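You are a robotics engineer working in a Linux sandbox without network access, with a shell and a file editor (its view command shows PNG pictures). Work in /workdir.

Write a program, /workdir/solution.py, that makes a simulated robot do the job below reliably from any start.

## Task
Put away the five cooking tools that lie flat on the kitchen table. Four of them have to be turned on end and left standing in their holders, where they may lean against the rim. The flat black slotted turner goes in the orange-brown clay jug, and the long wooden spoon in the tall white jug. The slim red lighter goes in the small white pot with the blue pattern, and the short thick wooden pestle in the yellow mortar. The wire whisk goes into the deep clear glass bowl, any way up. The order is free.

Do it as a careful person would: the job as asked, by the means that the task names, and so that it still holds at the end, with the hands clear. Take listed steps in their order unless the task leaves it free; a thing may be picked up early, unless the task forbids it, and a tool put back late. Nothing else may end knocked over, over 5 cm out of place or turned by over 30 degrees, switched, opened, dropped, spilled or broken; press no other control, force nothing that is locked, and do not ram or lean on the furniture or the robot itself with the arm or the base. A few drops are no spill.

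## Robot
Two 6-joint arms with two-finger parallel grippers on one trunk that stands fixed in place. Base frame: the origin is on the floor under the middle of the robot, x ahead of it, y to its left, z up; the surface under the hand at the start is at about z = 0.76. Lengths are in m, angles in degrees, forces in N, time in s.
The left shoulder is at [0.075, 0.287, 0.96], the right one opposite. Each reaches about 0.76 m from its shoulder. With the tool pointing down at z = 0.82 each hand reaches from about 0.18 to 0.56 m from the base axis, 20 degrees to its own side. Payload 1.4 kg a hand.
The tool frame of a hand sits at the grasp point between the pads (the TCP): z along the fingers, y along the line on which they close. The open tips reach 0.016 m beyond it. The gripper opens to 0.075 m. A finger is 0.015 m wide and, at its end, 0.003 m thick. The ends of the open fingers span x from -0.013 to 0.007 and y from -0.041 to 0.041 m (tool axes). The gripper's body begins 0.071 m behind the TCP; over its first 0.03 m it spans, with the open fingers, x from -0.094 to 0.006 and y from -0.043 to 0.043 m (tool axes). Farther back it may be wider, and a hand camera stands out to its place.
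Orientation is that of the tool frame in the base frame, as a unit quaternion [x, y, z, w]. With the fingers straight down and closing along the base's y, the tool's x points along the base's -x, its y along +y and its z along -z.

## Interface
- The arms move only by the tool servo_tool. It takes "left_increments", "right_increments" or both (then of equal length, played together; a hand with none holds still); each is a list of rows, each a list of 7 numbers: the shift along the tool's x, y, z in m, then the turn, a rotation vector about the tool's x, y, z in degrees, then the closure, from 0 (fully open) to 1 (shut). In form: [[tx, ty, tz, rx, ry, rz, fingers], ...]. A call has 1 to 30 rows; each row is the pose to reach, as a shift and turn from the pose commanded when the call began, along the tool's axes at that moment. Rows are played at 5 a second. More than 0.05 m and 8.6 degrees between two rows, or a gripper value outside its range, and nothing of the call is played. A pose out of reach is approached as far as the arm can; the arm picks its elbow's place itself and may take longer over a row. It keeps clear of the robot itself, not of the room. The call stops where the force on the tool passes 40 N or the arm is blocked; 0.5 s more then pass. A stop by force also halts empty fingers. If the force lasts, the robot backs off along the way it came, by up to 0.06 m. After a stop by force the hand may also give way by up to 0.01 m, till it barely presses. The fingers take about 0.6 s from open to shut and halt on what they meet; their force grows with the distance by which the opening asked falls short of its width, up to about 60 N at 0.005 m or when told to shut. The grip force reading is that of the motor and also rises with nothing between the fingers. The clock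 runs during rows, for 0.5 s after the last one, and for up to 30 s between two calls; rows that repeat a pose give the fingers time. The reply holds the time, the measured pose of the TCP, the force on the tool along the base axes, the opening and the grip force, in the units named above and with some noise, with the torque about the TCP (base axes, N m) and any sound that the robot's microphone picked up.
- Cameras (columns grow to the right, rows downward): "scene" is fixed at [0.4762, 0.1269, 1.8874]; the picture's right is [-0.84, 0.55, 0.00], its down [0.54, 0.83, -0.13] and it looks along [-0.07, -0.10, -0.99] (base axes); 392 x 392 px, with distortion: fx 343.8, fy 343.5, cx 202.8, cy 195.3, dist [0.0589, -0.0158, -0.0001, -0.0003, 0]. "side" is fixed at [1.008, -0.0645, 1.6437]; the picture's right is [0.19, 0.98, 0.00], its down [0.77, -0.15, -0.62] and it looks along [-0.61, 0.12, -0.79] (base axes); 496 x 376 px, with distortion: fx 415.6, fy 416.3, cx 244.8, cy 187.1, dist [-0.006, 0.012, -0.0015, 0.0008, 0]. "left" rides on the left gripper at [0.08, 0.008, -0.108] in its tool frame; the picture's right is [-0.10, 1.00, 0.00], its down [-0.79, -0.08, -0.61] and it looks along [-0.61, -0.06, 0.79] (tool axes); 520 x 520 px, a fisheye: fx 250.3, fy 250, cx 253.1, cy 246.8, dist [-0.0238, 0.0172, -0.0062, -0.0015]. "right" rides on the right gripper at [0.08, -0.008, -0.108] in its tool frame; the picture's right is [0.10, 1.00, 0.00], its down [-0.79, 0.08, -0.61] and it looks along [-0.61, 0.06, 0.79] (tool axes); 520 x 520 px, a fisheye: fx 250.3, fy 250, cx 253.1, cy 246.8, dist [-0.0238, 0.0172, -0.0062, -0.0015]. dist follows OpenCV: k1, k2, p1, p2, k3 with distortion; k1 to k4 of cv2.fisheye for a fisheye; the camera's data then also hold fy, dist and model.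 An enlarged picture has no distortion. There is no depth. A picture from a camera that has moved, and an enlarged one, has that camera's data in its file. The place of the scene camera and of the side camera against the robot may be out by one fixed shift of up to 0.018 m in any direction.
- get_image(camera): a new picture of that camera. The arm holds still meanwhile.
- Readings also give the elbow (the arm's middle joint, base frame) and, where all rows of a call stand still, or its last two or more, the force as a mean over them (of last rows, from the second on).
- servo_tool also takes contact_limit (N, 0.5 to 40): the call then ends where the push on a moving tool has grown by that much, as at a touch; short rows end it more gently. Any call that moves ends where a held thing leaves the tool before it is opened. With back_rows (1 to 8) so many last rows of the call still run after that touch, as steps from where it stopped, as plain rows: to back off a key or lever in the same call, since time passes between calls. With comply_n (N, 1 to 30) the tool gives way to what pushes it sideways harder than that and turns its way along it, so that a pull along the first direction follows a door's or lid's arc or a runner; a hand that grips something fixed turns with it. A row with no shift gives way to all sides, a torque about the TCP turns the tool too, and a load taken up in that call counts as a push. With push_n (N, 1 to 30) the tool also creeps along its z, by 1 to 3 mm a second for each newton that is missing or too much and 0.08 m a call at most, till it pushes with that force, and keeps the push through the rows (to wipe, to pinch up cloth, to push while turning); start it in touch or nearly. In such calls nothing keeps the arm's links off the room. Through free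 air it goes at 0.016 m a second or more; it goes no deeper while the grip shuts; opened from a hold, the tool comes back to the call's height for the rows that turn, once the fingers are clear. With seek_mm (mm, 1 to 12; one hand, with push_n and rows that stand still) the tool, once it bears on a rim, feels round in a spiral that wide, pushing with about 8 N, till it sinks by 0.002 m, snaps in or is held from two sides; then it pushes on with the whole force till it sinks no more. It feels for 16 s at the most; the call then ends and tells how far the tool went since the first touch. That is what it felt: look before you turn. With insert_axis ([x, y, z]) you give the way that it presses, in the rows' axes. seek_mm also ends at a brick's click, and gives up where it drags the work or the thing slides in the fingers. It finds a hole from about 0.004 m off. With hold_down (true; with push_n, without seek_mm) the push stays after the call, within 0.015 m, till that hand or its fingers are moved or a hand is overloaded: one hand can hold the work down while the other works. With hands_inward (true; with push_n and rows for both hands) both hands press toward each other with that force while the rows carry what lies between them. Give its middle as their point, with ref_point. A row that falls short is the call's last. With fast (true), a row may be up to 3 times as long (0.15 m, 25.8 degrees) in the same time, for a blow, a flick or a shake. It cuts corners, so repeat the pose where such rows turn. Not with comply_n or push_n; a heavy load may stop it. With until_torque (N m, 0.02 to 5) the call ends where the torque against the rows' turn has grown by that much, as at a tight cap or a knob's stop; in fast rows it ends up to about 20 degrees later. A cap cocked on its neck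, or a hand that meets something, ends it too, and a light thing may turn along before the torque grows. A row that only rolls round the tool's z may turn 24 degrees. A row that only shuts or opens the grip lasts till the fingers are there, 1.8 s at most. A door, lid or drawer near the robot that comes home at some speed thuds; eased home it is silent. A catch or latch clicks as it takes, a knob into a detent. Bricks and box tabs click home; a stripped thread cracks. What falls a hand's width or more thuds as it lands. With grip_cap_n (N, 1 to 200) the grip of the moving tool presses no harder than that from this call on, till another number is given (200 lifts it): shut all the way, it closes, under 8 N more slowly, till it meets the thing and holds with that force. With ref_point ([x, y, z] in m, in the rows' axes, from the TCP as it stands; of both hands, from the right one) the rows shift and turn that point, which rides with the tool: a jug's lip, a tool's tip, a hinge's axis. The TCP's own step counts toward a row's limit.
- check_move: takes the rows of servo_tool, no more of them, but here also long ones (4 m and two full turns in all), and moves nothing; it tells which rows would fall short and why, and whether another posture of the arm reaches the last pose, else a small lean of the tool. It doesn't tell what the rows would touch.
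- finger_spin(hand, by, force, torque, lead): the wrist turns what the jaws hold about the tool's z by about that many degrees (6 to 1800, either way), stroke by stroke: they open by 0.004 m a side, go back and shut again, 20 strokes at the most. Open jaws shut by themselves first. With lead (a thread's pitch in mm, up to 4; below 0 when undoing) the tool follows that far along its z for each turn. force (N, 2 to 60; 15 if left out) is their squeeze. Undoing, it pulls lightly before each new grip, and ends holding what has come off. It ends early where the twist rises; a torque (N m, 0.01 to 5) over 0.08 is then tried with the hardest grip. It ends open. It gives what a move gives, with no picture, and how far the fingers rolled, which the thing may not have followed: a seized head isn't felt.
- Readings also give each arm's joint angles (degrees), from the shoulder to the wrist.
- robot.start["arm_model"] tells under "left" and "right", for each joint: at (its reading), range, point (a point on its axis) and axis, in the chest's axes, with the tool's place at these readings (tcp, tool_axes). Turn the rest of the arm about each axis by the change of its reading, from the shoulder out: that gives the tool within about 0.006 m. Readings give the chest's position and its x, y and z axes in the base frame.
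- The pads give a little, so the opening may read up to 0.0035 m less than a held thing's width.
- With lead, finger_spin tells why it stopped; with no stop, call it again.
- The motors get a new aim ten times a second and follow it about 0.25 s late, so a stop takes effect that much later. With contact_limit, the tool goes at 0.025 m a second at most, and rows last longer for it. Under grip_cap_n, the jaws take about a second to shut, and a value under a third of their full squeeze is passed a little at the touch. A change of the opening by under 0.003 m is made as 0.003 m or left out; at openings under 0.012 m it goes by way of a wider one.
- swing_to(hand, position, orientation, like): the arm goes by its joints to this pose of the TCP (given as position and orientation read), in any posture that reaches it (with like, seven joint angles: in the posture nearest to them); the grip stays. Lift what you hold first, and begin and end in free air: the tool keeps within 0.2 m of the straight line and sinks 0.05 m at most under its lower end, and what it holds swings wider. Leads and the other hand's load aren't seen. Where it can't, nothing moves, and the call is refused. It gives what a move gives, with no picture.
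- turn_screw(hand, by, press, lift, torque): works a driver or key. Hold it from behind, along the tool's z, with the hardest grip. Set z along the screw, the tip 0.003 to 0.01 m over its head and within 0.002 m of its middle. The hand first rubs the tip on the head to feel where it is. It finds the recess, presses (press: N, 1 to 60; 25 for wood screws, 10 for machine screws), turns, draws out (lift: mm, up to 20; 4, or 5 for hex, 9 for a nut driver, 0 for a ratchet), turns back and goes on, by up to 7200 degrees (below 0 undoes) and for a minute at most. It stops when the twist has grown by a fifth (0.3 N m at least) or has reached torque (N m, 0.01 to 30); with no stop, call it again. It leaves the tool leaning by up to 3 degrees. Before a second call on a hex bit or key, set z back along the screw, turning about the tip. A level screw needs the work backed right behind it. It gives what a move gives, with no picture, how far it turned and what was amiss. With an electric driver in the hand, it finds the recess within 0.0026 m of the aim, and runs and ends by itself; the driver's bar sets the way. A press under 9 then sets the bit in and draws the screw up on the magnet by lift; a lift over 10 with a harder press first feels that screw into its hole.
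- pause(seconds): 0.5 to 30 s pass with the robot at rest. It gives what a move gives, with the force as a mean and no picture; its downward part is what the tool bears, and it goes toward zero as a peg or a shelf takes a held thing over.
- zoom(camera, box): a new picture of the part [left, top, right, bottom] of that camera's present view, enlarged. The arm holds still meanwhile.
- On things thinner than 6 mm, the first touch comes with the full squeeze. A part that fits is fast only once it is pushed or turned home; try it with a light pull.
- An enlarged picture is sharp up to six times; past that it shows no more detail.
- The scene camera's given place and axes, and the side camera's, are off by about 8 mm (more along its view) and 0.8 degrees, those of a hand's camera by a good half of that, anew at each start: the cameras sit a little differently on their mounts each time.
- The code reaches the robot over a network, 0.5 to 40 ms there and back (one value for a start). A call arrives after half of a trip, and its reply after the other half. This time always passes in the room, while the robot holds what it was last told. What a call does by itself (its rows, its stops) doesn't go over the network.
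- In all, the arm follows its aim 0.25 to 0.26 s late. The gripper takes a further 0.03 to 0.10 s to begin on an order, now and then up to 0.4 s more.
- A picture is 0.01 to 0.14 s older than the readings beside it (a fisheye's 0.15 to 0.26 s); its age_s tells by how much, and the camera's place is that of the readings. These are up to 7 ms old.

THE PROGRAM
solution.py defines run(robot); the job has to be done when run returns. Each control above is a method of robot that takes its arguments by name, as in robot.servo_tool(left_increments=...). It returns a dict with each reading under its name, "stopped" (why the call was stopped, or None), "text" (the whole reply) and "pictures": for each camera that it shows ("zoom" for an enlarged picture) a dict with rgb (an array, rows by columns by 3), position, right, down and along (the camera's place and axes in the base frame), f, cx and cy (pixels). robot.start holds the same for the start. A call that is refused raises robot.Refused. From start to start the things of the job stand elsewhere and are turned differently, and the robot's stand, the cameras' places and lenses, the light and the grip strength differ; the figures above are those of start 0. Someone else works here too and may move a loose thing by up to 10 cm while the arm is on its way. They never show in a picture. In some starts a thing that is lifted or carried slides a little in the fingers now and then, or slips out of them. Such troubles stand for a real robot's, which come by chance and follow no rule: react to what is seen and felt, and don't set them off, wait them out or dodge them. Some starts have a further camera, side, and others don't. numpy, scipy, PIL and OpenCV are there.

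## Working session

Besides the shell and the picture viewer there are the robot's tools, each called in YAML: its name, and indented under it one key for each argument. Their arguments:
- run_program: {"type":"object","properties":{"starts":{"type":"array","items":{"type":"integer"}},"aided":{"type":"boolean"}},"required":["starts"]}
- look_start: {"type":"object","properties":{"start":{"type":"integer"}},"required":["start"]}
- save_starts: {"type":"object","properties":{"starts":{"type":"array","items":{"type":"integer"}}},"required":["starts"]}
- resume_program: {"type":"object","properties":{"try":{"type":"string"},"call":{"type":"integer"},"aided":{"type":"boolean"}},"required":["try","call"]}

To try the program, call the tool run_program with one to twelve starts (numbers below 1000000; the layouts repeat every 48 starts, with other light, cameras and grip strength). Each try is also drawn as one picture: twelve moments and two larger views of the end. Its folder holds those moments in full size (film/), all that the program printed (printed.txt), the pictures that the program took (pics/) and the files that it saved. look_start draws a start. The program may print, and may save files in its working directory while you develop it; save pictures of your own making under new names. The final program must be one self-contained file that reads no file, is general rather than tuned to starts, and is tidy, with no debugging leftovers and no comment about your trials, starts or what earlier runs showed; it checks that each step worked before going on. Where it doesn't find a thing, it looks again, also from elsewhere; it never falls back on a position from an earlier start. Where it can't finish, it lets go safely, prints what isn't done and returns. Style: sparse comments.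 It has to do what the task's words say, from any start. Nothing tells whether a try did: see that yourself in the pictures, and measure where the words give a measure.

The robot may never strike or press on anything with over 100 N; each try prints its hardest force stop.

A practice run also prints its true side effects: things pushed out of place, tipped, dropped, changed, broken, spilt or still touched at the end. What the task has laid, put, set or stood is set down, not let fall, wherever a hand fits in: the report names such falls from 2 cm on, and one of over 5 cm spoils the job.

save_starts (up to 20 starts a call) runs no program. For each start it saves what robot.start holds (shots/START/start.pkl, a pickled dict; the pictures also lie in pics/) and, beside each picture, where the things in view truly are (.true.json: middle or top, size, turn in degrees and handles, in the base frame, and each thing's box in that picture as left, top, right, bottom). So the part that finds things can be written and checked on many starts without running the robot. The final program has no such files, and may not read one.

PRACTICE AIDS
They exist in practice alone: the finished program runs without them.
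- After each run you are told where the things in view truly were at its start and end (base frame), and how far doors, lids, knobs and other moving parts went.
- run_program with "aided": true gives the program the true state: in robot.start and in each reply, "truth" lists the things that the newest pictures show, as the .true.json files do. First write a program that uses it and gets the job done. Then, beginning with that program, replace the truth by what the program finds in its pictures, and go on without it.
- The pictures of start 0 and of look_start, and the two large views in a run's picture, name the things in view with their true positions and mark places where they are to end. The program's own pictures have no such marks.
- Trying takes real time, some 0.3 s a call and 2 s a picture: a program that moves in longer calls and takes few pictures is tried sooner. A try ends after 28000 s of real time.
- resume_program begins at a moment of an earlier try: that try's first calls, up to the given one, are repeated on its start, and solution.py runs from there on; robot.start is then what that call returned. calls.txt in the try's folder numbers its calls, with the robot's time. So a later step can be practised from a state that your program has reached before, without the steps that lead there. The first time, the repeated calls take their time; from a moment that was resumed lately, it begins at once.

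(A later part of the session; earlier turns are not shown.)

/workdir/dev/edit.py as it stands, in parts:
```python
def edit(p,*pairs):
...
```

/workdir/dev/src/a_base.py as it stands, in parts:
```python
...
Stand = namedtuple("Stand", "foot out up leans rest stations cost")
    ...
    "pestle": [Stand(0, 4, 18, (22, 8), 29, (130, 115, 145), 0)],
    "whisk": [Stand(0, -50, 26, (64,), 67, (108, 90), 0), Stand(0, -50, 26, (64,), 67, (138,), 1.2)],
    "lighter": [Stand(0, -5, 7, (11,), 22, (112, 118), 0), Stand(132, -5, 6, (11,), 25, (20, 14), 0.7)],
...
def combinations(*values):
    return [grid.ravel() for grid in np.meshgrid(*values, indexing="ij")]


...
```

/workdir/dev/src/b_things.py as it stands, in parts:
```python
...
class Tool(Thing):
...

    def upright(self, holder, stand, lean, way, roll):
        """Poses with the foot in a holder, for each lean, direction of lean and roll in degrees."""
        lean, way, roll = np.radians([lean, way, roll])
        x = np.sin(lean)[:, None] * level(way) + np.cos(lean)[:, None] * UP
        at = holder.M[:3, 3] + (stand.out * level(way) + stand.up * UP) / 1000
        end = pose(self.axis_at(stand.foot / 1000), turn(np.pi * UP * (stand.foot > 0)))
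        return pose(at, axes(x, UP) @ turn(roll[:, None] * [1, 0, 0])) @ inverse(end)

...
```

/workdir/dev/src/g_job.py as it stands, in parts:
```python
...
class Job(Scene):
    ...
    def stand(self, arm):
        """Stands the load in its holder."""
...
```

```bash
cd /workdir/dev; cat src/d_rig.py src/f_plan.py; cat build.py devtail.py
```

```text
class Trouble(Exception):
    """A step didn't work."""


def hand_balls(width):
    fingers = [FINGER_BALLS * [1, side, 1, 1] + [0, side * width / 2, 0, 0] for side in (1, -1)]
    balls = np.concatenate(fingers + [PALM_BALLS])
    return balls[:, :3], balls[:, 3]


class Fingers:
    """The open fingers, as a landmark for their own camera."""
    name, faint = "fingers", False

    def outline(self, eye):
        return joined([segments([spaced(edge * [1, side, 1], 0.002)]) for edge in FINGER_EDGES for side in (1, -1)])


class Arm:
    """One arm: what its readings are off by, the load (a tool in the hand's frame), and its moves."""

    def __init__(self, rig, name):
        start = rig.robot.start
        self.rig, self.name = rig, name
        self.chain = Chain(start["arm_model"][name], np.array(start["chest position"]))
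        self.offsets, self.shift = Unknown([1, 2, 3, 5, 3, 3]), Unknown([0.004] * 3)
        self.seat = Unknown(spread(0.45, 0.7))
        self.mount = inverse(self.reading) @ Lens(start["pictures"][name]).given
        self.bias, self.width, self.load = pose(), OPEN, None

    def read(self, what):
        return self.rig.reply[f"{self.name}_{what}"]

    @property
    def reading(self):
        return pose(self.read("position"), Rot.from_quat(self.read("orientation")).as_matrix())

    @property
    def q(self):
        return self.chain.inverse(self.reading)[0]

    @property
    def M(self):
        return self.forward(self.q) @ self.bias

    @property
    def held(self):
        return self.load.moved(self.M @ self.load.M)

    @property
    def grasping(self):
        return self.read("opening") > 0.004

    def forward(self, q):
        """Where the tool truly is when the joints read q."""
        return self.chain.forward(q + self.offsets.x)[0] @ pose(self.shift.x)

    def inverse(self, M):
        """What the joints read when the tool is at M, and how far they keep from their limits. A stretched arm sways."""
        q, fold = self.chain.inverse(M @ pose(-self.shift.x))
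        q = q - self.offsets.x
        low, high = self.chain.limits.T
        return q, np.minimum(np.minimum(q - low, high - q).min(-1), (np.minimum(fold, fold - self.offsets.x[2]) - 20) / 2)

    def link_balls(self, q):
        points = self.chain.forward(q + self.offsets.x)[1]
        return np.einsum("bj,...jk->...bk", LINK_BALLS[:, :-1], points), LINK_BALLS[:, -1]

    def balls(self):
        centres, radii = hand_balls(self.read("opening"))
        return joined([self.link_balls(self.q), (carry(self.M, centres), radii)])

    def play(self, poses, **options):
        """Sends poses, in the terms of the readings. They count from the reading, which makes up for the sag."""
        last = self.reading
        for k in range(0, len(poses), 30):
            steps, last = inverse(last) @ poses[k:k + 30], poses[k:k + 30][-1]
            rows = np.c_[steps[:, :3, 3], Rot.from_matrix(steps[:, :3, :3]).as_rotvec(degrees=True),
                         np.full(len(steps), 1 - self.width / OPEN)]
            self.rig.reply = self.rig.robot.servo_tool(**{self.name + "_increments": rows.tolist()}, **options)
            if self.rig.reply["stopped"]:
                raise Trouble(f"the {self.name} arm stopped: {self.rig.reply['stopped']}")
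            if self.load and not self.grasping:
                raise Trouble(f"the {self.load.name} has slipped out")

    def set_fingers(self, width):
        self.width = min(width, OPEN)
        self.play(np.array([self.reading] * 3))

    def follow(self, path):
        """Moves the joints through the postures of path, with a soft start and end."""
        q = spaced(np.array([self.q, *path]), 0.2, 6)
        poses = self.chain.forward(q)[0]
        change = inverse(poses[:-1]) @ poses[1:]
        effort = np.maximum.reduce([np.linalg.norm(change[:, :3, 3], axis=1) / 0.05,
                                    Rot.from_matrix(change[:, :3, :3]).magnitude() / np.radians(8.6),
                                    np.abs(np.diff(q, axis=0)).max(1) / 9])
        done = np.r_[0, np.cumsum(effort)] / (0.6 if self.load else 0.8)
        count = int(done[-1]) + 1
        at = np.r_[np.arange(0.5, count), count] / count
        self.bias = pose()
        self.play(poses[np.minimum(np.searchsorted(done, at * done[-1]), len(poses) - 1)])
        if np.any(np.abs(twist_of(inverse(self.reading) @ poses[-1])) > spread(10, 40)):
            raise Trouble(f"the {self.name} arm fell short")

    def line(self, M, speed=0.08, **options):
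        """Moves the tool straight to M."""
        goal = self.chain.forward(self.inverse(M @ inverse(self.bias))[0])[0]
        twist = twist_of(inverse(self.reading) @ goal)
        count = int(max(np.linalg.norm(twist[3:]) * 5 / speed, np.degrees(np.linalg.norm(twist[:3])) / 3)) + 1
        self.play(self.reading @ step(np.arange(1, count + 1)[:, None] / count * twist), **options)

    def descend(self, poses):
        """Goes down through these poses, and makes sure that nothing is in the way."""
        for M in poses:
            self.line(M, 0.08 if self.M[2, 3] - M[2, 3] > 0.02 else 0.035)
            note("descend", M[2, 3], (self.M[:3, 3] - M[:3, 3]) * 1000)
            if self.M[2, 3] - M[2, 3] > 0.02:
                raise Trouble(f"something is in the way of the {self.name} arm")

    def set_down(self, M):
        """Lowers the load to M, and a little farther if it doesn't bear there yet."""
        self.descend(raised(M, [0.012]))
        for goal in raised(M, [0, -0.006, -0.012]):
            self.descend([goal])
            lag = self.M[2, 3] - goal[2, 3]
            if lag > 0.004:
                return self.line(raised(self.M, lag / 2))


class Rig:
    """The robot with its cameras."""

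    def __init__(self, robot):
        self.robot, self.reply, self.random = robot, robot.start, np.random.default_rng(0)
        self.arms = [Arm(self, name) for name in ("left", "right")]
        self.fixed = {name: (Lens(picture), Unknown(spread(0.7, 12)))
                      for name, picture in robot.start["pictures"].items() if name in ("scene", "side")}

    @property
    def loads(self):
        return [arm.held for arm in self.arms if arm.load]

    def other(self, arm):
        return self.arms[arm is self.arms[0]]

    def zoom(self, camera, point, size):
        lens, error = self.fixed[camera]
        half = min(size / 2 * lens.f[0] / np.linalg.norm(point - lens.eye), lens.size.min() / 2 - 1)
        centre = np.clip(lens.project(np.asarray(point)), half, lens.size - half)
        picture = self.robot.zoom(camera=camera, box=np.r_[centre - half, centre + half].tolist())["pictures"]["zoom"]
        view = View(picture, lambda view: view.given @ step(error.x), [error], spread(0, 0),
                    joined(arm.balls() for arm in self.arms), self.loads)
        view.camera = camera
        return view

    def overview(self):
        spots = [("scene", (x, y, TABLE), 0.5) for x in (0.39, 0.71) for y in (-0.34, 0.02, 0.38)]
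        spots += [("side", (0.52, y, TABLE + 0.04), 0.65) for y in (-0.2, 0.2) if "side" in self.fixed]
        return [self.zoom(*spot) for spot in spots]

    def hand_view(self, arm):
        self.reply = self.robot.pause(seconds=0.5)
        q, bias = arm.q, arm.bias
        picture = self.robot.get_image(camera=arm.name)["pictures"][arm.name]
        upper = tuple(part[:len(UPPER_BALLS)] for part in arm.link_balls(q))
        view = View(picture, lambda view: arm.forward(q) @ bias @ step(arm.seat.x) @ step(view.error.x) @ arm.mount,
                    [arm.offsets, arm.shift, arm.seat], spread(0.25, 2), joined([upper, self.other(arm).balls()]), self.loads)
        view.arm, view.unmasked = arm, view.valid.copy()
        finger = FINGER_HULL + [0, arm.read("opening") / 2, 0]
        for hull in (finger, finger * [1, -1, 1], np.r_[PALM_HULL, PALM_HULL * [1, -1, 1]]):
            corners = cv2.convexHull(np.int32(view.project(carry(arm.M, hull))))
            cv2.fillConvexPoly(view.valid, corners, 0)
            cv2.polylines(view.valid, [corners], True, 0, 9)
        return view

    def seat_camera(self, arm, views):
        """Finds where the arm's camera sits against the open fingers."""
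        shift, copies = Unknown(spread(0, 5)), [copy.copy(view) for view in views]
        for view in copies:
            view.place, view.unknowns = lambda _: step(shift.x) @ arm.mount, [shift]
            view.valid, view.screens, view.fields = view.unmasked, None, {}
            view.update()
        shift.x = -climb([Sight(view, Fingers()) for view in copies], step, shift.sigma)
        fit(copies, [Fingers()], {}, [shift], (3, 2, 2))
        arm.mount = step(shift.x) @ arm.mount


# Without a stand, the tool is first shifted on the table.
Plan = namedtuple("Plan", "cost arm grip stand", defaults=(None,) * 3)
FINGER_TIPS = metres([(5, 0, 16), (-10.5, 0, 16), (-14, 0, 12), (-25, 0, -1)])
HOVER, SPARE, RETREAT, DETOUR = 0.06, 0.024, 0.08, 3


def shortfall(value, wanted):
    return np.clip(1 - value / wanted, 0, None) ** 2


def grips_at(stations, rolls=(0, -8, 8, -16, 16)):
    """Grips as rows: station, tilt along the tool, roll about it, which way round, and rank of the station."""
    k, tilt, roll, facing = combinations(np.arange(len(stations)), np.arange(-50, 51, 10), rolls, (1, -1))
    return np.c_[metres(stations)[k], np.radians(tilt), np.radians(roll), facing, k]


def grip_poses(tool, grips):
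    """Poses of the hand in these grips on a lying tool, with the fingertips on or over the table, and their costs."""
    s, tilt, roll, facing, rank = np.atleast_2d(grips).T
    along = unit(tool.M[:3, 0] * [1, 1, 0])
    down = np.sin(roll)[:, None] * np.cross(UP, along) - np.cos(roll)[:, None] * UP
    cos, sin = np.cos(tilt)[:, None], np.sin(tilt)[:, None]
    M = pose(carry(tool.M, tool.axis_at(s)), axes(facing[:, None] * (cos * along - sin * down), cos * down + sin * along))
    width, slope = tool.width_at(s), np.abs(np.sin(roll))
    lowest = carry(M, FINGER_TIPS)[..., 2].min(1) - (width + SPARE) / 2 * slope - TABLE
    rise = np.maximum(-lowest, 0)
    bite = M[:, 2, 3] - TABLE - (lowest + rise + (width + SPARE / 2) * slope)
    M[:, :3, 3] -= (rise / np.cos(roll))[:, None] * down
    cost = 0.3 * rank + (tilt / 0.6) ** 2 + (roll / 0.25) ** 2 + 4 * shortfall(bite, 0.006)
    centres, radii = hand_balls(width.min())
    rest = centres[:, 2] < -0.008
    return M, np.where((tool.distance(carry(M, centres[rest])) - radii[rest]).min(1) > -0.002, cost, np.inf)


class Planner:
    """Grips, placings and paths for one arm among the things. It shuns hand poses near those that have missed."""

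    def __init__(self, arm, things, table, misses):
        self.arm, self.things, self.table, self.misses = arm, things, table, misses
        self.other = arm.rig.other(arm).balls()

    def distance(self, centres, radii, things):
        x, z = centres[..., 0], centres[..., 2]
        base, far = np.maximum(x - 0.15, z - 0.91), np.maximum(0.88 - x, z - 1.02)
        distances = [thing.distance(centres) + 0.005 * thing.lying for thing in things]
        return (np.min(distances + [base, far, ball_distance(centres, *self.other) - 0.015], 0) - radii).min(-1)

    def clearance(self, q, width, load=None, ignore=None, gripping=False):
        """For each posture, how far the arm and its load keep from everything."""
        M = self.arm.forward(q)
        own, radii = hand_balls(width)
        links, thick = self.arm.link_balls(q)
        hand, things = carry(M, own), without(self.things, ignore)
        least = [self.distance(hand, radii, things), self.distance(links[:, 4:], thick[4:], things) - 0.002,
                 1.5 * (hand[..., 2] - TABLE - radii)[:, own[:, 2] < (-0.04 if gripping else 1)].min(1)]
        if load:
            centres, sizes = (part[::2] for part in load.balls())
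            centres = carry(M, centres)
            inner = np.linalg.norm(centres[:, :, None] - links[:, None], axis=-1) - thick - sizes[:, None]
            least += [self.distance(centres, sizes, things), (centres[..., 2] - TABLE - sizes).min(1), inner.min((1, 2))]
        return np.min(least, 0)

    def rate(self, cost, stages, width, ignore, gripping=False):
        """Adds the cost of going straight through stages of poses: infinite where the arm can't or would touch."""
        margin = np.min([self.arm.inverse(M)[1] for M in stages], 0)
        total, able = np.full(len(margin), np.inf), np.nonzero((margin > 0.5) & (cost < np.inf))[0]
        if len(able):
            room = np.min([self.clearance(self.arm.inverse(M[able])[0], width, None, ignore, gripping) for M in stages], 0)
            total[able] = np.where(room > 0.002, 6 * shortfall(margin[able], 12) + 8 * shortfall(room, 0.026), np.inf)
        for miss in self.misses:
            total += 4 * np.exp(-(((stages[0] - miss) / (0.4, 0.4, 0.4, 0.04)) ** 2).sum((1, 2)))
        return cost + total

    def rate_on_table(self, cost, M, width, name):
        return self.rate(cost, raised(M, [[0], [HOVER / 2], [HOVER]]), width + SPARE, name, True)

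    def rate_grips(self, tool, grips, shifts=np.eye(4)):
        M, cost = grip_poses(tool, grips)
        return self.rate_on_table(cost, shifts @ M, tool.width_at(np.atleast_2d(grips)[:, 0]).max(), tool.name)

    def placings(self, tool, holder, stand):
        """Paths of the tool into its holder, and their costs. To spare reach, it may enter tipped toward the arm."""
        k, way, roll, tipped = combinations(np.arange(len(stand.leans)), np.arange(0, 360, 45), np.arange(0, 360, 15), (0, 1))
        depth, bottom = holder.height + 0.025 - stand.up / 1000, holder.M[:3, 3]
        heights = np.r_[depth, np.linspace(depth - 0.01, 0.025, 2 + int((depth - 0.035) / 0.05)), 0]
        tips = np.outer(np.maximum(heights - 0.025, 0), 2.2 * tipped)[..., None] * unit(np.cross(bottom - self.arm.chain.base, UP))
        T = tool.upright(holder, stand, np.array(stand.leans)[k], way, roll)
        paths = raised(step(np.concatenate([tips, 0 * tips], -1), bottom) @ T, heights[:, None])
        centres, radii = (part[::2] for part in tool.own_balls())
        room = self.distance(carry(paths[[0, -1]], centres), radii, without(self.things, tool.name, holder.name)).min(0)
        return paths, np.where(room > 0.01, stand.cost + 0.5 * k + 0.4 * tipped + 3 * shortfall(room, 0.04), np.inf)

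    def rate_placings(self, load, paths, cost):
        """A tall tool should lean away from the hand, so that it doesn't follow the fingers as they leave."""
        along, (entry, midway, M) = paths[-1, :, :3, 0], paths[[0, 2, -1]] @ inverse(load.M)
        tall = np.maximum(load.length * np.abs(along[:, 2]) - 0.17, 0)
        cost = cost + 12 * tall * (1 - dot(unit(along[:, :2]), unit(M[:, :2, 2])))
        return self.rate(cost, [M, midway, entry, M @ pose(-RETREAT / 2 * UP), M @ pose(-RETREAT * UP)], 0.045, load.name)

    def placing(self, holder, inertia):
        """The best path of the load into its holder. Inertia is the cost of a degree's move to its beginning."""
        load, options = self.arm.load, []
        for stand in STANDS[load.name]:
            paths, cost = self.placings(load, holder, stand)
            move = np.abs(self.arm.inverse(paths[0] @ inverse(load.M))[0] - self.arm.q).max(1)
            cost = self.rate_placings(load, paths, cost) + inertia * move
            options.append((cost.min(), paths[:, cost.argmin()]))
        cost, path = min(options, key=lambda option: option[0])
        note("placing", cost, path[0, :3, 0], path[-1, :3, 0])
        if cost == np.inf:
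            raise Trouble(f"the {load.name} can't be brought into the {holder.name} as it is held")
        return path

    def holds(self, tool, holder, stand, grips, cost):
        """Yields the index and the whole cost of grips that beat all before them, with the placing counted in."""
        placings, best = self.placings(tool, holder, stand), np.inf
        for k in np.argsort(cost)[:70]:
            if cost[k] + stand.cost >= best:
                return
            load = tool.moved(inverse(grip_poses(tool, grips[k])[0][0]) @ tool.M)
            whole = cost[k] + self.rate_placings(load, *placings).min()
            if whole < best:
                best = whole
                yield k, whole

    def direct_plans(self, tool, holder):
        for stand in STANDS[tool.name]:
            grips = grips_at(stand.stations)
            for k, cost in self.holds(tool, holder, stand, grips, self.rate_grips(tool, grips)):
                yield Plan(cost, self.arm, grips[k], stand)

    def shifts(self, tool):
        """Motions that bring a lying tool to a free place on the table, and their costs."""
        x, y, yaw = combinations(np.arange(0.26, 0.68, 0.03), np.arange(-0.54, 0.5, 0.03), np.radians(np.arange(0, 360, 30)))
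        shifts = pose(np.c_[x, y, 0 * x], turn(yaw[:, None] * UP)) @ pose(-tool.middle * [1, 1, 0])
        points = carry(shifts, tool.skin()[np.r_[0:30:5, 29]])
        inset = self.table.inset(points).min(1)
        gap = np.min([thing.gap(points) for thing in footing(without(self.things, tool.name))], 0).min(1)
        free = (inset > 0.035) & (gap > 0.035) & ((self.table.bare(points) > 0.025) | (tool.gap(points) < 0.03)).all(1)
        cost = 2 * shortfall(inset, 0.1) + shortfall(gap, 0.08) + 2 * np.hypot(x - tool.middle[0], y - tool.middle[1])
        return shifts[free], cost[free]

    def rate_onward(self, tool, holder, shifts):
        """The cost of putting the tool away after each of the shifts."""
        least = np.full(len(shifts), np.inf)
        for stand in STANDS[tool.name]:
            grips = grips_at(stand.stations, (0,))
            own = grip_poses(tool, grips)[1]
            for k, whole in list(self.holds(tool, holder, stand, grips, own))[-2:]:
                least = np.minimum(least, whole - own[k] + self.rate_grips(tool, grips[k], shifts))
        return least

    def shift_plans(self, tool, shifts, cost):
        grips = grips_at(SHIFT_STATIONS[tool.name])
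        first = self.rate_grips(tool, grips)
        for facing in (1, -1):
            for k in np.argsort(np.where(grips[:, 3] == facing, first, np.inf))[:3]:
                if first[k] < np.inf:
                    onward = cost + self.rate_grips(tool, grips[k], shifts) - grip_poses(tool, grips[k])[1]
                    yield Plan(DETOUR + first[k] + onward.min(initial=np.inf), self.arm, grips[k])

    def route(self, goal, width):
        """A smooth path of postures to goal that keeps clear of things, with a load low and over the table."""
        arm, start, load, random = self.arm, self.arm.q, self.arm.load, self.arm.rig.random
        low, high = arm.chain.limits.T + [(4, 4, 34, 4, 4, 4), (-4,) * 6]
        t = np.linspace(0, 1, 36)[:, None]
        k = np.arange(5)
        weights = np.array([1, 4, 6, 4, 1]) * t ** k * (1 - t) ** (4 - k)
        straight = start + k[:, None] / 4 * (goal - start)

        def judge(knots):
            q = weights @ knots
            room = self.clearance(q.reshape(-1, 6), width, load).reshape(q.shape[:2])
            least = np.minimum(room[0, 0] + 0.002 * np.arange(len(t)), room[0, -1] + 0.002 * np.arange(len(t))[::-1])
            tight = np.maximum(np.minimum(least - 0.004, 0.012) - room, 0).sum(1)
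            cost = np.linalg.norm(np.diff(q, axis=1), axis=2).sum(1) / 100 + 20 * shortfall(room, 0.045).mean(1) + 300 * tight
            if load:
                middle = carry(arm.forward(q), load.middle[None])[..., 0, :]
                cost += (8 * middle[..., 2] + 30 * np.maximum(0.06 - self.table.inset(middle), 0)).mean(1)
            return cost, tight, room

        _, _, room = judge(straight[None])
        if room.min() > 0.045 and not load:
            return weights @ straight
        best = np.array([straight] * 6)
        best[1:, 1:4] = arm.inverse(raised(arm.forward(straight[1:4]), np.linspace(0.05, 0.3, 5)[:, None]))[0]
        for size in (25, 18, 12, 8, 5, 3):
            knots = np.r_[best, best[random.integers(len(best), size=50)]]
            knots[len(best):, 1:4] += size * random.normal(size=(50, 3, 6)) * (random.random((50, 3, 6)) < 0.5)
            knots[:, 1:4] = np.clip(knots[:, 1:4], low, high)
            cost, tight, room = judge(knots)
            best = knots[np.argsort(cost)[:5]]
        note("route", room[cost.argmin(), ::5] * 1000)
        if tight[cost.argmin()] > 0.01:
            raise Trouble(f"the {arm.name} arm has no free way")
        return weights @ best[0]


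def good_shifts(tool, holder, planners):
    """Shifts of a lying tool, the best for putting it away first, and their costs."""
    shifts, cost = planners[0].shifts(tool)
    cost = cost + np.min([planner.rate_onward(tool, holder, shifts) for planner in planners], 0).clip(0, 20)
    order = np.argsort(cost)
    return shifts[order], cost[order]


def plan_for(tool, holder, planners):
    """The cheapest way to put a tool away, or to shift it first to where that is easier."""
    plans = [Plan(np.inf)] + [plan for planner in planners for plan in planner.direct_plans(tool, holder)]
    if min(plan.cost for plan in plans) > DETOUR + 1.5:
        shifts, cost = good_shifts(tool, holder, planners)
        plans += [plan for planner in planners for plan in planner.shift_plans(tool, shifts[:200], cost[:200])]
    return min(plans, key=lambda plan: plan.cost)
import glob,sys,re
s=''.join(open(f).read() for f in sorted(glob.glob('/workdir/dev/src/*.py')))
if 'final' in sys.argv:
    s=''.join(l for l in s.splitlines(True) if not re.match(r'\s*(note|snapshot)\(',l))
else:
    s+=open('/workdir/dev/devtail.py').read()
    for f in sys.argv[1:]: s+=open(f).read()
compile(s,'solution.py','exec')
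open('/workdir/solution.py','w').write(s); print(len(s.splitlines()),'lines')


import pickle, time, traceback, os
np.set_printoptions(precision=3, suppress=True, linewidth=220)
DEV = dict(log=[], events=[], truth={}, n=0, t0=time.process_time(), out='.')
TRUE_NAMES = {'wooden spoon': 'spoon', 'glass bowl': 'bowl', 'blue and white pot': 'pot', 'milk jug': 'white jug'}


def fmt(a):
    if isinstance(a, Thing):
        t = DEV['truth'].get(a.name)
        o = f"[{a.name} mid {a.middle} x {a.M[:3, 0]}"
        if t and a.name in TOOLS: o += f" err {((a.middle - t['centre']) * 1000).round().astype(int)} true yaw {t['yaw']} tilt {t['tilt']}"
        return o + "]"
    if isinstance(a, dict): return ' '.join(f'{k[:5]}={fmt(v)}' for k, v in a.items())
    if isinstance(a, (list, tuple)): return '(' + ' '.join(fmt(v) for v in a) + ')'
    if isinstance(a, (float, np.floating)): return f'{a:.3f}'
    if isinstance(a, np.ndarray) and np.abs(a).max(initial=0) > 3: return str(a.round(1))
    return str(a)


def note(*args):
    NOTES.append(' '.join([f"#{len(DEV['log'])} c{time.process_time() - DEV['t0']:.0f}", *[fmt(a) for a in args]]))
    if DEV['out'] != '.': real_print(NOTES[-1])


NOTES, real_print = [], print


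def print(*args, **k):
    NOTES.append(f"#{len(DEV['log'])} PRINT " + ' '.join(map(str, args)))
    if not str(args[0]).startswith('The ') or 'NOT' in args[0]: real_print(f"#{len(DEV['log'])}", *args)


def snapshot(job, tag, views):
    vs = [dict(picture=v.picture, M=v.M.copy(), screens=v.screens, valid=np.packbits(v.valid > 0), loads=[(t.name, t.M) for t in v.loads],
               arm=v.arm.name if hasattr(v, 'arm') else None) for v in views]
    DEV['events'].append(dict(tag=tag, k=len(DEV['log']), views=vs, known={n: t.M.copy() for n, t in job.known.items()}, missing=set(job.missing),
                              cups=[c.M for c in job.cups], truth=dict(DEV['truth']), table=job.table.__dict__,
                              arms=[dict(M=a.M, q=a.q, load=a.load and (a.load.name, a.load.M), offsets=a.offsets.x.copy(), shift=a.shift.x.copy(), mount=a.mount) for a in job.rig.arms]))


plain_init = View.__init__


def keeping_init(self, picture, *args):
    self.picture = picture
    plain_init(self, picture, *args)


View.__init__ = keeping_init


class Recorder:
    def __init__(self, robot):
        self.robot, self.start, self.Refused = robot, robot.start, robot.Refused
        self.see(self.start)

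    def see(self, out):
        for t in out.get('truth') or []:
            if 'centre' in t: DEV['truth'][TRUE_NAMES.get(t['name'], t['name'])] = t

    def __getattr__(self, name):
        def call(**k):
            out = getattr(self.robot, name)(**k)
            DEV['log'].append((name, '', k, out))
            self.see(out)
            if out.get('stopped'): note('STOPPED', out['stopped'])
            for line in out.get('text', '').split('\n'):
                if line and (' leant ' in line or not line.startswith(('left', 'right', 'time', 'chest', 'zoom', 'picture'))) and name in ('servo_tool', 'pause'): note('TEXT', line)
            return out
        return call


plain_run = run


def run(robot):
    recorder = Recorder(robot)
    try:
        plain_run(recorder)
    except Exception:
        print(traceback.format_exc())
    finally:
        note('end')
        if DEV['out'] == '.':
            pickle.dump((recorder.start, DEV['log'], DEV['events']), open('log.pkl', 'wb'))
            open('notes.txt', 'w').write('\n'.join(NOTES) + '\n')
```

```bash
cd /workdir/dev; cat t38.py; echo ------; cat t41.py; echo ------; cat t24.py; echo -----; cat rp.py; cat ev.py; ls ../runs | tail -30
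```

```text
# find_standing on review events: with and without side
from ev import *
import sys
for r in sys.argv[1:]:
    seen=set()
    for e in events(r,'review'):
        V,T,tb=build(e); K={t.name:t for t in T}
        for n in HOLDERS:
            if n in K and n not in seen and not K[n].lying and e['truth'][n]['centre'][2]>0.8:
                seen.add(n); o=f'{r[-3:]} {n:8s}'
                for W in (V,V[:6]):
                    t0=time.time(); s,t=find_standing(n,K[HOLDERS[n]],W,T)
                    o+=f" | {s:.2f} m{match(t,W,T)[0]:.2f} err {((t.middle-e['truth'][n]['centre'])*1000).round()} {time.time()-t0:.0f}s"
                print(o,flush=True)
    e=events(r,'review')[0]; V,T,tb=build(e); K={t.name:t for t in T}
    print('empty',*[f"{n[:3]} {find_standing(n,K[HOLDERS[n]],V,T)[0]:.2f} {find_standing(n,K[HOLDERS[n]],V[:6],T)[0]:.2f}" for n in HOLDERS],flush=True)
------
from t24 import *
for i in (42,20,40,39):
  W=world(i); tb=FT(W); a=rig.arms[0]; tool=W['whisk']; holder=W['bowl']; P=Planner(a,list(W.values()),tb,[])
  print(i,holder.middle)
  for st,lean,out,up in ((108,64,-50,26),(138,64,-50,26),(108,55,-40,18),(108,45,-30,12),(138,55,-40,18),(20,64,-50,26)):
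    stand=Stand(0,out,up,(lean,),67,(st,),0); grips=grips_at(stand.stations); pl=P.placings(tool,holder,stand); res=[]
    own=grip_poses(tool,grips)[1]
    for k in np.nonzero((grips[:,2]==0)&(own<np.inf))[0]:
        load=tool.moved(inverse(grip_poses(tool,grips[k])[0][0])@tool.M); c=P.rate_placings(load,*pl); res.append((c.min()+own[k],k,c.argmin(),load,c.min()))
    c,k,j,load,c0=min(res,key=lambda r:r[0]); M=pl[0][:,j]@inverse(load.M); q,m=a.inverse(M)
    print('  ',st,lean,f'{c:.1f} {c0:.1f}','tilt',np.degrees(grips[k,1]).round(),grips[k,3],'way',pl[0][-1,j,:3,0],'z',M[-1,:3,2],'q',q[-1].round(),'m',m.round(),'room',(P.clearance(q,0.045,None,'whisk')*1000).round())
------
from t22 import *
def note(*a): pass
import dv; dv.note=note
class FT:
    def __init__(s,W): s.x=min(W['turner'].balls()[0][:,0].min(),W['spoon'].balls()[0][:,0].min(),W['pestle'].balls()[0][:,0].min())-0.02
    def inset(s,p): return np.minimum(p[...,0]-s.x,0.46-p[...,1])
    def bare(s,p): return s.inset(p)
if __name__=='__main__':
  order=[[n for n in HOLDERS if n[0]==c][0] for c in sys.argv[2]]
  for i in (range(int(sys.argv[1]),48,2) if len(sys.argv[1])==1 else range(48) if sys.argv[1]=='all' else map(int,sys.argv[1].split(','))):
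    W=world(i); O={}; t0=time.time(); tb=FT(W)
    for n in order:
        o=''
        for rep in range(3):
            Ps=[Planner(a,list(W.values()),tb,[]) for a in rig.arms]; holder=W[HOLDERS[n]]
            p=plan_for(W[n],holder,Ps)
            if p.arm is None or p.cost==np.inf: o+=f' {n[:3]} NONE'; break
            P=Ps[p.arm.name=='right']; G=grip_poses(W[n],p.grip)[0][0]
            room=P.clearance(p.arm.inverse(G[None])[0],W[n].width_at(p.grip[0])+SPARE,None,n,True)[0]
            o+=f' {n[0].upper()}{p.arm.name[0]}{p.cost:.1f}'+(f'({room*1000:.0f})' if room<0.012 else '')+('>' if p.stand is None else '' if p.stand.cost==0 else '^')
            load=W[n].moved(inverse(G)@W[n].M)
            if p.stand is None:
                sh,c=good_shifts(W[n],holder,Ps); c=P.rate_on_table(c,sh@G,0.024,n); W[n]=W[n].moved(sh[c.argmin()]@W[n].M); continue
            pl=P.placings(W[n],holder,p.stand); c=P.rate_placings(load,*pl); k=c.argmin(); path=pl[0][:,k]
            q,m=p.arm.inverse(path@inverse(load.M)); room=P.clearance(q,0.045,None,n).min()
            o+=('t' if k%2 else '')+(f'[{room*1000:.0f},m{m.min():.0f}]' if room<0.014 or m.min()<7 else '')
            W[n]=W[n].moved(path[-1]); W[n]=W[n].moved(W[n].upright(holder,p.stand,[p.stand.rest],[np.degrees(np.arctan2(*(path[-1,1::-1,0]*(-1 if p.stand.foot else 1))))],[0])[0]) if n in('spoon','lighter') else W[n]; break
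        O[n]=o
    print(f'{i:2d}',''.join(O[n] for n in sorted(O)),flush=True)
-----
exec(open('/workdir/dev/dv.py').read())
exec(open('/workdir/dev/devtail.py').read().split('plain_run = run')[0])
import os
class Done(Exception): pass
class Play:
    """returns the logged replies in order"""
    class Refused(Exception): pass
    def __init__(s,run,stop=10**9): s.start,s.log=runlog(run); s.k=0; s.stop=stop
    def __getattr__(s,name):
        def call(**k):
            if s.k>=min(len(s.log),s.stop): raise Done()
            n,t,kw,o=s.log[s.k]
            assert n==name,(s.k,n,name)
            s.k+=1; return o
        return call
def restore(run):
    DEV['out']='/tmp/'+run
    st=pickle.load(open(DEV['out']+'/state.pkl','rb')); P=Play(run); job=Job(Recorder(P))
    job.known={n:(Tool if n in TOOLS else Vessel)(n,M) for n,M in st['known'].items()}; job.cups=[Vessel('cup',M) for M in st['cups']]
    for k,x in st['fixed'].items(): job.rig.fixed[k][1].x=x
    for a,x in zip(job.rig.arms,st['arms']): a.offsets.x,a.shift.x,a.seat.x,a.mount=x
    job.table=Table.__new__(Table); job.table.__dict__.update(st['table']); job.scores=st['scores']
    seek(job,P,st['k']); return job,P
def seek(job,P,k):
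    """the next call is number k+1"""
    P.k=k; DEV['log']=P.log[:k]
    for n,t,kw,o in P.log[:k]:
        if 'left_position' in o: job.rig.reply=o
        job.rig.robot.see(o)
def survey_views(job,P):
    F=[];H=[]; k0=P.k
    for k,(n,t,kw,o) in enumerate(P.log[:k0]):
        if n=='zoom': seek(job,P,k); F.append(job.rig.zoom(kw['camera'],np.array([.5,0,.8]),.5))
        if n=='pause' and P.log[k+1][0]=='get_image': seek(job,P,k); H.append(job.rig.hand_view(job.rig.arms[P.log[k+1][2]['camera']=='right']))
    seek(job,P,k0); return F,H
from dv import *
import pickle
def note(*a): pass
import dv; dv.note=note
def events(run,prefix=''):
    return [e for e in pickle.load(open(f'/workdir/runs/{run}/log.pkl','rb'))[2] if e['tag'].startswith(prefix)]
def mk(n,M): return (Tool if n in TOOLS else Vessel)(n,M.copy())
def build(e,only=None):
    V=[]
    for d in e['views'][:only]:
        v=View(d['picture'],(lambda M: lambda view: M@step(view.error.x))(d['M']),[],spread(0,0),d['screens'],[mk(*l) for l in d['loads']])
        v.valid=np.float32(np.unpackbits(d['valid'])[:v.valid.size].reshape(v.valid.shape)); v.hand=d['arm']; V.append(v)
    tb=Table.__new__(Table); tb.__dict__.update(e['table'])
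    return V,[mk(n,M) for n,M in e['known'].items()],tb
def picture(v,things,extra=(),size=520,tag='',gamma=1):
    k=size/v.log.shape[0]; im=cv2.resize(rgb(v),None,fx=k,fy=k,interpolation=cv2.INTER_CUBIC)
    im=(255*(im/255.)**gamma).astype(np.uint8)
    for t in list(things)+list(extra):
        draw(v,Sight(v,t,things).points,im,k,(0,255,0) if t in things else [(0,255,255),(255,0,255),(255,255,0)][list(extra).index(t)%3])
    im=im[:,max(0,(im.shape[1]-size)//2):][:,:size].copy(); cv2.putText(im,tag,(5,18),0,0.55,(255,255,255),2)
    return im
if __name__=='__main__':
    import sys
    E=events(sys.argv[1]); ims=[]
    for a in sys.argv[2:]:
        k,_,sel=a.partition(':'); e=[e for e in E if e['k']==int(k)][-1]; V,T,tb=build(e)
        ims+=[picture(v,T,v.loads,tag=f"{k} {e['tag']}") for j,v in enumerate(V) if not sel or '%x'%j in sel]
    save('c.png',grid(ims,min(len(ims),3 if len(ims) in(5,6,9) else 4 if len(ims)>4 else 2 if len(ims)==4 else 3)))
005_start3
005_start4
005_start5
006_start102
006_start105
006_start106
006_start108
006_start109
006_start136
006_start137
006_start138
006_start140
006_start141
006_start143
006_start97
007_start27
007_start35
008_start27
009_start192
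009_start198
009_start201
009_start204
010_start249
010_start252
010_start253
010_start257
010_start260
010_start280
010_start282
010_start285
```

```bash
cd /workdir/dev; cat dv.py | head -30; sed -i 's/for st,lean,out,up in (.*):/for st,lean,out,up in ((108,64,-50,26),(108,55,-50,26),(108,45,-50,26),(108,55,-40,18),(108,45,-30,12),(108,50,-35,15)):/; s/(42,20,40,39)/(42,20,40,39,47,12)/' t41.py; OMP_NUM_THREADS=1 python3 t41.py
```

```text
from common import *
import time
for f in sorted(glob.glob('/workdir/dev/src/*.py')): exec(compile(open(f).read(),f,'exec'))
np.set_printoptions(precision=2,suppress=True,linewidth=200)
def true_world(i):
    T=truth(i%48)
    if i%48+48<60: T={**truth(i%48+48),**T}
    W={}
    for n,k,add in [('clay jug','clay jug_goal',90),('white jug','milk jug_goal',0),('pot','lighter pot_goal',0),('mortar','mortar_goal',0)]:
        if k in T: W[n]=Vessel(n,pose(np.r_[T[k]['top'][:2],TABLE],turn(np.radians(T[k]['yaw']+add)*UP)))
    if 'white jug' not in W and 'milk jug' in T:
        t=T['milk jug']; a=np.radians(t['yaw']); W['white jug']=Vessel('white jug',pose(np.r_[t['centre'][:2],TABLE]-0.013*level(a),turn(a*UP)))
    W['bowl']=Vessel('bowl',pose(np.r_[T['glass bowl']['centre'][:2],TABLE]))
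    for n,k,add in [('turner','turner',0),('spoon','wooden spoon',0),('whisk','whisk',0),('pestle','pestle',-90),('lighter','lighter',-90)]:
        t=T[k]; R=turn([0,0,np.radians(t['yaw']+add+(180 if n=='pestle' and t['tilt']>90 else 0))])
        W[n]=Tool(n,pose(np.r_[t['centre'][:2],TABLE+(0.004 if n=='pestle' and t['centre'][2]>0.78 else 0)]-R[:,0]*TOOLS[n][-1,0]/2,R))
    return W
def rgb(v): return np.clip(np.exp(v.log)-25,0,255).astype(np.uint8)
def draw(v,P,im=None,k=2,col=(0,255,0)):
    if im is None: im=cv2.resize(rgb(v),None,fx=k,fy=k,interpolation=cv2.INTER_CUBIC)
    for u in v.project(P): 
        if np.abs(u).max()<5000: cv2.circle(im,tuple(int(x) for x in np.round((u+0.5)*k-0.5)),1,col,-1)
    return im
RUNS=[f'006_start{i}' for i in [97,102,105,106,108,109,136,137,138,140,141,143]]+[f'005_start{i}' for i in (0,3,4,5)]
class Replay:
    """feeds recorded survey pictures"""
    def __init__(s,run):
        s.start,s.log=runlog(run); s.rig=Rig(s)
    def zoom(s,**k): return s.cur
    get_image=zoom
42 [0.75 0.38 0.83]
   108 64 7.4 7.3 tilt 10.0 -1.0 way [0.   0.9  0.44] z [ 0.7   0.46 -0.55] q [ -8.  69.  49.   9. 111.  64.] m [13. 11.  6.  7.] room [54. 46. 22.  4.]
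   108 55 4.1 4.1 tilt 0.0 -1.0 way [0.   0.82 0.57] z [ 0.71  0.41 -0.58] q [ -8.  69.  43.  15. 107.  58.] m [10.  9.  3.  5.] room [71. 62. 37. 20.]
   108 45 0.5 0.4 tilt -10.0 -1.0 way [-0.   -0.71  0.71] z [ 0.85 -0.23 -0.47] q [ -6.  60.  62.  -3.  72. -54.] m [11. 12. 13. 14.] room [89. 80. 49. 25.]
   108 55 6.6 6.6 tilt 0.0 -1.0 way [0.   0.82 0.57] z [ 0.71  0.41 -0.58] q [ -9.  70.  43.  14. 107.  58.] m [11. 10.  3.  5.] room [67. 58. 24. 10.]
   108 45 4.3 4.2 tilt -10.0 -1.0 way [-0.   -0.71  0.71] z [ 0.85 -0.23 -0.47] q [ -4.  61.  64.  -6.  73. -53.] m [11. 12. 15. 15.] room [81. 72. 30.  8.]
   108 50 5.9 5.9 tilt 0.0 -1.0 way [0.   0.77 0.64] z [ 0.71  0.45 -0.54] q [ -8.  69.  46.  11. 111.  54.] m [13. 11.  5.  6.] room [74. 65. 29. 10.]
20 [0.74 0.4  0.83]
   108 64 6.9 6.9 tilt 10.0 -1.0 way [0.   0.9  0.44] z [ 0.7   0.46 -0.55] q [-11.  68.  51.   7. 109.  62.] m [13. 12.  8.  9.] room [54. 46. 22.  4.]
   108 55 3.2 3.2 tilt 0.0 -1.0 way [0.   0.82 0.57] z [ 0.71  0.41 -0.58] q [-11.  68.  46.  13. 105.  57.] m [11. 10.  5.  6.] room [65. 62. 37. 20.]
   108 45 0.4 0.3 tilt -10.0 -1.0 way [-0.   -0.71  0.71] z [ 0.85 -0.23 -0.47] q [ -9.  59.  64.  -3.  69. -56.] m [12. 12. 14. 15.] room [89. 80. 49. 25.]
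   108 55 5.8 5.8 tilt 0.0 -1.0 way [0.   0.82 0.57] z [ 0.71  0.41 -0.58] q [-12.  69.  45.  13. 105.  56.] m [12. 11.  4.  6.] room [67. 58. 24. 10.]
   108 45 4.3 4.2 tilt -10.0 -1.0 way [-0.   -0.71  0.71] z [ 0.85 -0.23 -0.47] q [ -7.  60.  66.  -7.  71. -55.] m [13. 13. 16. 16.] room [81. 72. 30.  8.]
   108 50 5.2 5.2 tilt 0.0 -1.0 way [0.   0.77 0.64] z [ 0.71  0.45 -0.54] q [-11.  68.  48.   9. 108.  52.] m [13. 12.  6.  7.] room [70. 65. 29. 10.]
40 [0.74 0.32 0.83]
   108 64 6.0 5.9 tilt 10.0 -1.0 way [0.   0.9  0.44] z [ 0.7   0.46 -0.55] q [ -3.  63.  60.   5. 115.  68.] m [10. 10. 12. 13.] room [55. 47. 22.  4.]
   108 55 1.1 1.1 tilt 0.0 -1.0 way [0.   0.82 0.57] z [ 0.71  0.41 -0.58] q [ -3.  62.  56.  10. 112.  62.] m [15. 14. 10. 11.] room [70. 62. 37. 20.]
   108 45 0.4 0.3 tilt -10.0 -1.0 way [0.   0.71 0.71] z [ 0.85  0.23 -0.47] q [-4. 57. 70. -8. 99. 49.] m [15. 16. 17. 18.] room [89. 80. 49. 25.]
   108 55 3.5 3.5 tilt 0.0 -1.0 way [0.   0.82 0.57] z [ 0.71  0.41 -0.58] q [ -4.  63.  56.   9. 111.  61.] m [16. 15. 10. 11.] room [66. 57. 24. 10.]
   108 45 2.9 2.8 tilt -10.0 -1.0 way [-0.   -0.71  0.71] z [ 0.7  -0.37 -0.62] q [ -1.  65.  49.  18.  68. -58.] m [14. 13.  6.  8.] room [80. 71. 33. 18.]
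   108 50 3.7 3.7 tilt 0.0 -1.0 way [0.   0.77 0.64] z [ 0.71  0.45 -0.54] q [ -2.  63.  57.   7. 115.  58.] m [17. 16. 11. 12.] room [73. 64. 29. 10.]
39 [0.73 0.36 0.83]
   108 64 5.8 5.7 tilt 10.0 -1.0 way [0.   0.9  0.44] z [ 0.7   0.46 -0.55] q [ -7.  62.  62.   2. 112.  65.] m [11. 12. 14. 14.] room [55. 47. 22.  4.]
   108 55 0.9 0.9 tilt 0.0 -1.0 way [0.   0.82 0.57] z [ 0.71  0.41 -0.58] q [ -7.  61.  59.   8. 109.  59.] m [16. 15. 11. 12.] room [70. 62. 37. 20.]
   108 45 0.4 0.3 tilt -10.0 -1.0 way [0.   0.71 0.71] z [ 0.85  0.23 -0.47] q [-9. 56. 71. -9. 96. 47.] m [16. 16. 18. 19.] room [89. 80. 49. 25.]
   108 55 3.4 3.4 tilt 0.0 -1.0 way [0.   0.82 0.57] z [ 0.71  0.41 -0.58] q [ -8.  62.  58.   7. 108.  59.] m [17. 16. 11. 12.] room [66. 58. 24. 10.]
   108 45 2.3 2.2 tilt -10.0 -1.0 way [-0.   -0.71  0.71] z [ 0.7  -0.37 -0.62] q [ -5.  63.  52.  18.  65. -61.] m [15. 14.  8.  9.] room [79. 71. 33. 18.]
   108 50 3.1 3.0 tilt -10.0 -1.0 way [-0.   -0.77  0.64] z [ 0.7  -0.31 -0.65] q [ -3.  63.  52.  18.  69. -64.] m [15. 14.  8.  9.] room [72. 64. 29. 14.]
47 [0.75 0.37 0.83]
   108 64 6.7 6.6 tilt 10.0 -1.0 way [0.   0.9  0.44] z [ 0.7   0.46 -0.55] q [ -8.  67.  52.   7. 111.  64.] m [14. 13.  8.  9.] room [54. 46. 22.  4.]
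   108 55 2.8 2.8 tilt 0.0 -1.0 way [0.   0.82 0.57] z [ 0.71  0.41 -0.58] q [ -8.  67.  47.  13. 108.  59.] m [12. 11.  5.  7.] room [61. 57. 37. 20.]
   108 45 0.4 0.3 tilt -10.0 -1.0 way [-0.   -0.71  0.71] z [ 0.85 -0.23 -0.47] q [ -5.  59.  65.  -4.  72. -54.] m [12. 13. 15. 16.] room [89. 80. 49. 25.]
   108 55 5.2 5.2 tilt 0.0 -1.0 way [0.   0.82 0.57] z [ 0.71  0.41 -0.58] q [ -9.  68.  47.  12. 107.  58.] m [13. 12.  5.  7.] room [67. 58. 24. 10.]
   108 45 4.3 4.2 tilt -10.0 -1.0 way [-0.   -0.71  0.71] z [ 0.85 -0.23 -0.47] q [ -3.  60.  66.  -7.  74. -53.] m [13. 13. 16. 16.] room [81. 72. 30.  8.]
   108 50 4.9 4.9 tilt 0.0 -1.0 way [0.   0.77 0.64] z [ 0.71  0.45 -0.54] q [ -7.  67.  49.   9. 111.  54.] m [14. 13.  7.  8.] room [65. 62. 29. 10.]
12 [0.7  0.27 0.83]
   108 64 5.4 5.3 tilt 10.0 -1.0 way [0.   0.9  0.44] z [ 0.49  0.53 -0.69] q [  4.  66.  44.  36. 124.  79.] m [10.  9.  3.  5.] room [43. 42. 24. 14.]
   108 55 0.4 0.3 tilt -10.0 -1.0 way [0.   0.82 0.57] z [ 0.7   0.26 -0.67] q [ -0.  53.  69.  11. 105.  65.] m [13. 14. 17. 18.] room [73. 64. 37. 21.]
   108 45 0.2 0.2 tilt 0.0 -1.0 way [0.   0.71 0.71] z [ 0.71  0.5  -0.5 ] q [  7.  52.  74.   2. 125.  59.] m [16. 17. 19. 20.] room [52. 52. 39. 26.]
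   108 55 3.0 3.0 tilt 0.0 -1.0 way [0.   0.82 0.57] z [ 0.71  0.41 -0.58] q [  2.  53.  75.   1. 115.  65.] m [17. 18. 20. 21.] room [68. 59. 24. 10.]
   108 45 1.0 1.0 tilt -10.0 -1.0 way [0.   0.71 0.71] z [ 0.7   0.37 -0.62] q [  2.  54.  70.   8. 113.  59.] m [13. 14. 17. 18.] room [75. 68. 33. 18.]
   108 50 1.9 1.9 tilt -10.0 -1.0 way [0.   0.77 0.64] z [ 0.7   0.31 -0.65] q [  0.  54.  70.   9. 108.  62.] m [13. 14. 17. 18.] room [76. 67. 29. 14.]
```

```bash
cd /workdir/dev; cat edit.py; cat > /tmp/e.py <<'EOF'
import sys; sys.path.insert(0,'/workdir/dev')
from edit import edit
edit('a_base.py',('[Stand(0, -50, 26, (64,), 67, (108, 90), 0), Stand(0, -50, 26, (64,), 67, (138,), 1.2)]','[Stand(0, -50, 26, (64, 56, 49), 67, (108, 90), 0)]'))
edit('f_plan.py',('''        k, way, roll, tipped = combinations(np.arange(len(stand.leans)), np.arange(0, 360, 45), np.arange(0, 360, 15), (0, 1))
''','''        lean, way, roll, tipped = combinations(stand.leans, np.arange(0, 360, 45), np.arange(0, 360, 15), (0, 1))
'''),('np.array(stand.leans)[k], way, roll)','lean, way, roll)'),
('''        return paths, np.where(room > 0.01, stand.cost + 0.5 * k + 0.4 * tipped''','''        sink = tool.length / 2 * (np.cos(np.radians(lean)) - np.cos(np.radians(stand.leans[0])))
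        return paths, np.where(room > 0.01, stand.cost + 90 * sink + 0.4 * tipped'''))
EOF
python3 /tmp/e.py; export OMP_NUM_THREADS=1; (python3 t24.py 0 pwlst > /tmp/p0.txt &  python3 t24.py 1 pwlst > /tmp/p1.txt; wait); sort -n /tmp/p0.txt /tmp/p1.txt
```

```text
def edit(p,*pairs):
    p='/workdir/dev/src/'+p; s=open(p).read()
    for a,b in pairs:
        if isinstance(a,tuple):
            assert s.count(a[0])==1,(p,a[0],s.count(a[0]))
            i=s.index(a[0]); j=s.index(a[1],i) if a[1] else len(s); s=s[:i]+b+s[j:]
        else:
            assert s.count(a)==1,(p,a,s.count(a))
            s=s.replace(a,b)
    open(p,'w').write(s)
 0  Ll5.7> Ll0.7 Pr3.5t Sr0.1 Tl0.1 Wl0.4
 1  Ll9.8^t Pr5.0> Pr0.1 Sr0.5t Tl0.8t Wl2.2
 2  Ll7.6> Ll0.7 Pr2.8 Sr0.1 Tl0.2 Wl1.1
 3  Ll7.4^ Pr1.3 Sr0.1 Tl0.3 Wl1.6t
 4  Ll4.7> Ll0.8 Pr3.1 Sr0.1 Tl0.1 Wl0.4
 5  Ll7.7> Ll0.7 Pr2.7 Sr0.2 Tl0.2 Wl1.5
 6  Lr7.7(11)> Ll0.7 Pr4.8> Pr0.1 Sr0.7 Tl0.2 Wl1.0
 7  Ll7.3(8)^t Pr3.2 Sr0.9t Tl0.4 Wl2.9
 8  Ll9.8^[11,m25] Pr2.7 Sr0.4 Tl0.5 Wl1.3
 9  Lr11.3(7) Pr4.8(11) Sr0.1 Tl0.6t[10,m19] Wl2.0
10  Ll7.8> Ll0.7 Pr2.7[10,m13] Sr0.5t Tl0.4t Wl1.9
11  Ll6.0(10)^ Pr3.0 Sr0.5t Tl0.3 Wl2.3
12  Ll12.5(7)^[11,m23] Pr2.9 Sr1.5t Tl0.5t Wl2.8
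13  Lr4.4 Pr3.0 Sr0.4 Tl0.5 Wl2.7t
14  Ll6.3(10)^ Pr3.1t Sr0.5t Tl0.3 Wl1.1
15  Ll5.0> Ll0.7 Pr2.6 Sr0.2 Tl0.1 Wl0.4
16  Ll7.9> Ll0.7 Pr2.7 Sr1.0t Tl0.4 Wl2.3
17  Lr9.9(10) Pr2.6 Sr0.2 Tl0.0 Wl1.6
18  Ll8.2(8)^[13,m22] Pr3.9t Sr0.7t Tl0.8t Wl2.2
19  Ll9.6> Ll0.9 Pr2.4 Sr0.1 Tl0.1 Wl0.7
20  Ll7.3(7)^ Pr4.8> Pr0.1 Sr0.5t Tl0.3 Wl3.9
21  Ll5.5^ Pr3.2 Sr0.1 Tl0.2 Wl0.5
22  Ll8.7^t Pr3.1t Sr0.1 Tl0.6t Wl1.3t
23  Ll9.1> Ll0.7 Pr3.6t[36,m7] Sr0.4 Tl0.4 Wl1.1
24  Ll9.5> Ll0.8 Pr2.8 Sr0.1 Tl0.1 Wl0.5
25  Ll5.3> Ll0.9 Pr2.6 Sr0.0 Tl0.3 Wl0.6
26  Ll8.3> Ll0.7 Pr3.2t Sr0.3 Tl0.4 Wl0.9
27  Ll5.0> Ll0.7 Pr3.1 Sr0.2 Tl0.0 Wl1.7t
28  Ll9.0^[11,m27] Pr2.9 Sr0.5t Tl1.0t[13,m13] Wl1.6
29  Ll6.5> Ll0.8 Pr2.6 Sr0.1 Tl0.1 Wl1.0
30  Ll6.9> Ll0.7 Pr2.7 Sr0.5t Tl0.3 Wl2.2t
31  Ll7.0^t Pr2.8 Sr0.3 Tl0.4 Wl1.2
32  Ll8.3> Ll0.8 Pr2.7 Sr0.6t Tl0.2 Wl2.0
33  Ll9.1> Ll0.8 Pr2.6 Sr0.3 Tl0.5[10,m13] Wl1.0
34  Lr8.4(10)[10,m14] Pr2.8 Sr0.0 Tl0.5t[12,m18] Wl1.0
35  Ll4.6^ Pr3.3 Sr0.5t Tl0.3 Wl1.7
36  Ll5.0> Ll0.8 Pr2.6 Sr0.0 Tl0.2 Wl0.6
37  Lr9.6> Lr1.0 Pr2.7 Sr0.1 Tl0.4 Wl1.4t
38  Ll7.3^ Pr3.1t Sr0.5t Tl0.5t Wl0.8
39  Ll9.1> Ll0.7 Pr4.9> Pr0.1 Sr0.1 Tl0.5[12,m16] Wl3.6
40  Lr12.7(5)t[12,m14] Pr2.7 Sr1.8t Tl0.5t Wl3.6t
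41  Ll5.5> Ll0.7 Pr0.7 Sr0.0 Tl0.1 Wl0.6
42  Ll13.5> Ll0.7 Pr4.2t[36,m7] Sr0.3 Tl0.3 Wl3.9
43  Ll8.0^t[15,m7] Pr2.7 Sr0.8t Tl0.4 Wl2.2[13,m13]
44  Ll7.9(9)> Ll0.8 Pr2.9 Sr0.7t Tl0.0 Wl0.6
45  Lr4.4 Pr5.5t[41,m6] Sr1.3 Tl0.5t Wl1.5t
46  Ll5.5(10)^ Pr3.6t Sr0.5t Tl0.6t Wl1.2
47  Ll8.2> Ll0.9 Pr3.1 Sr0.1 Tl0.4 Wl3.5
```

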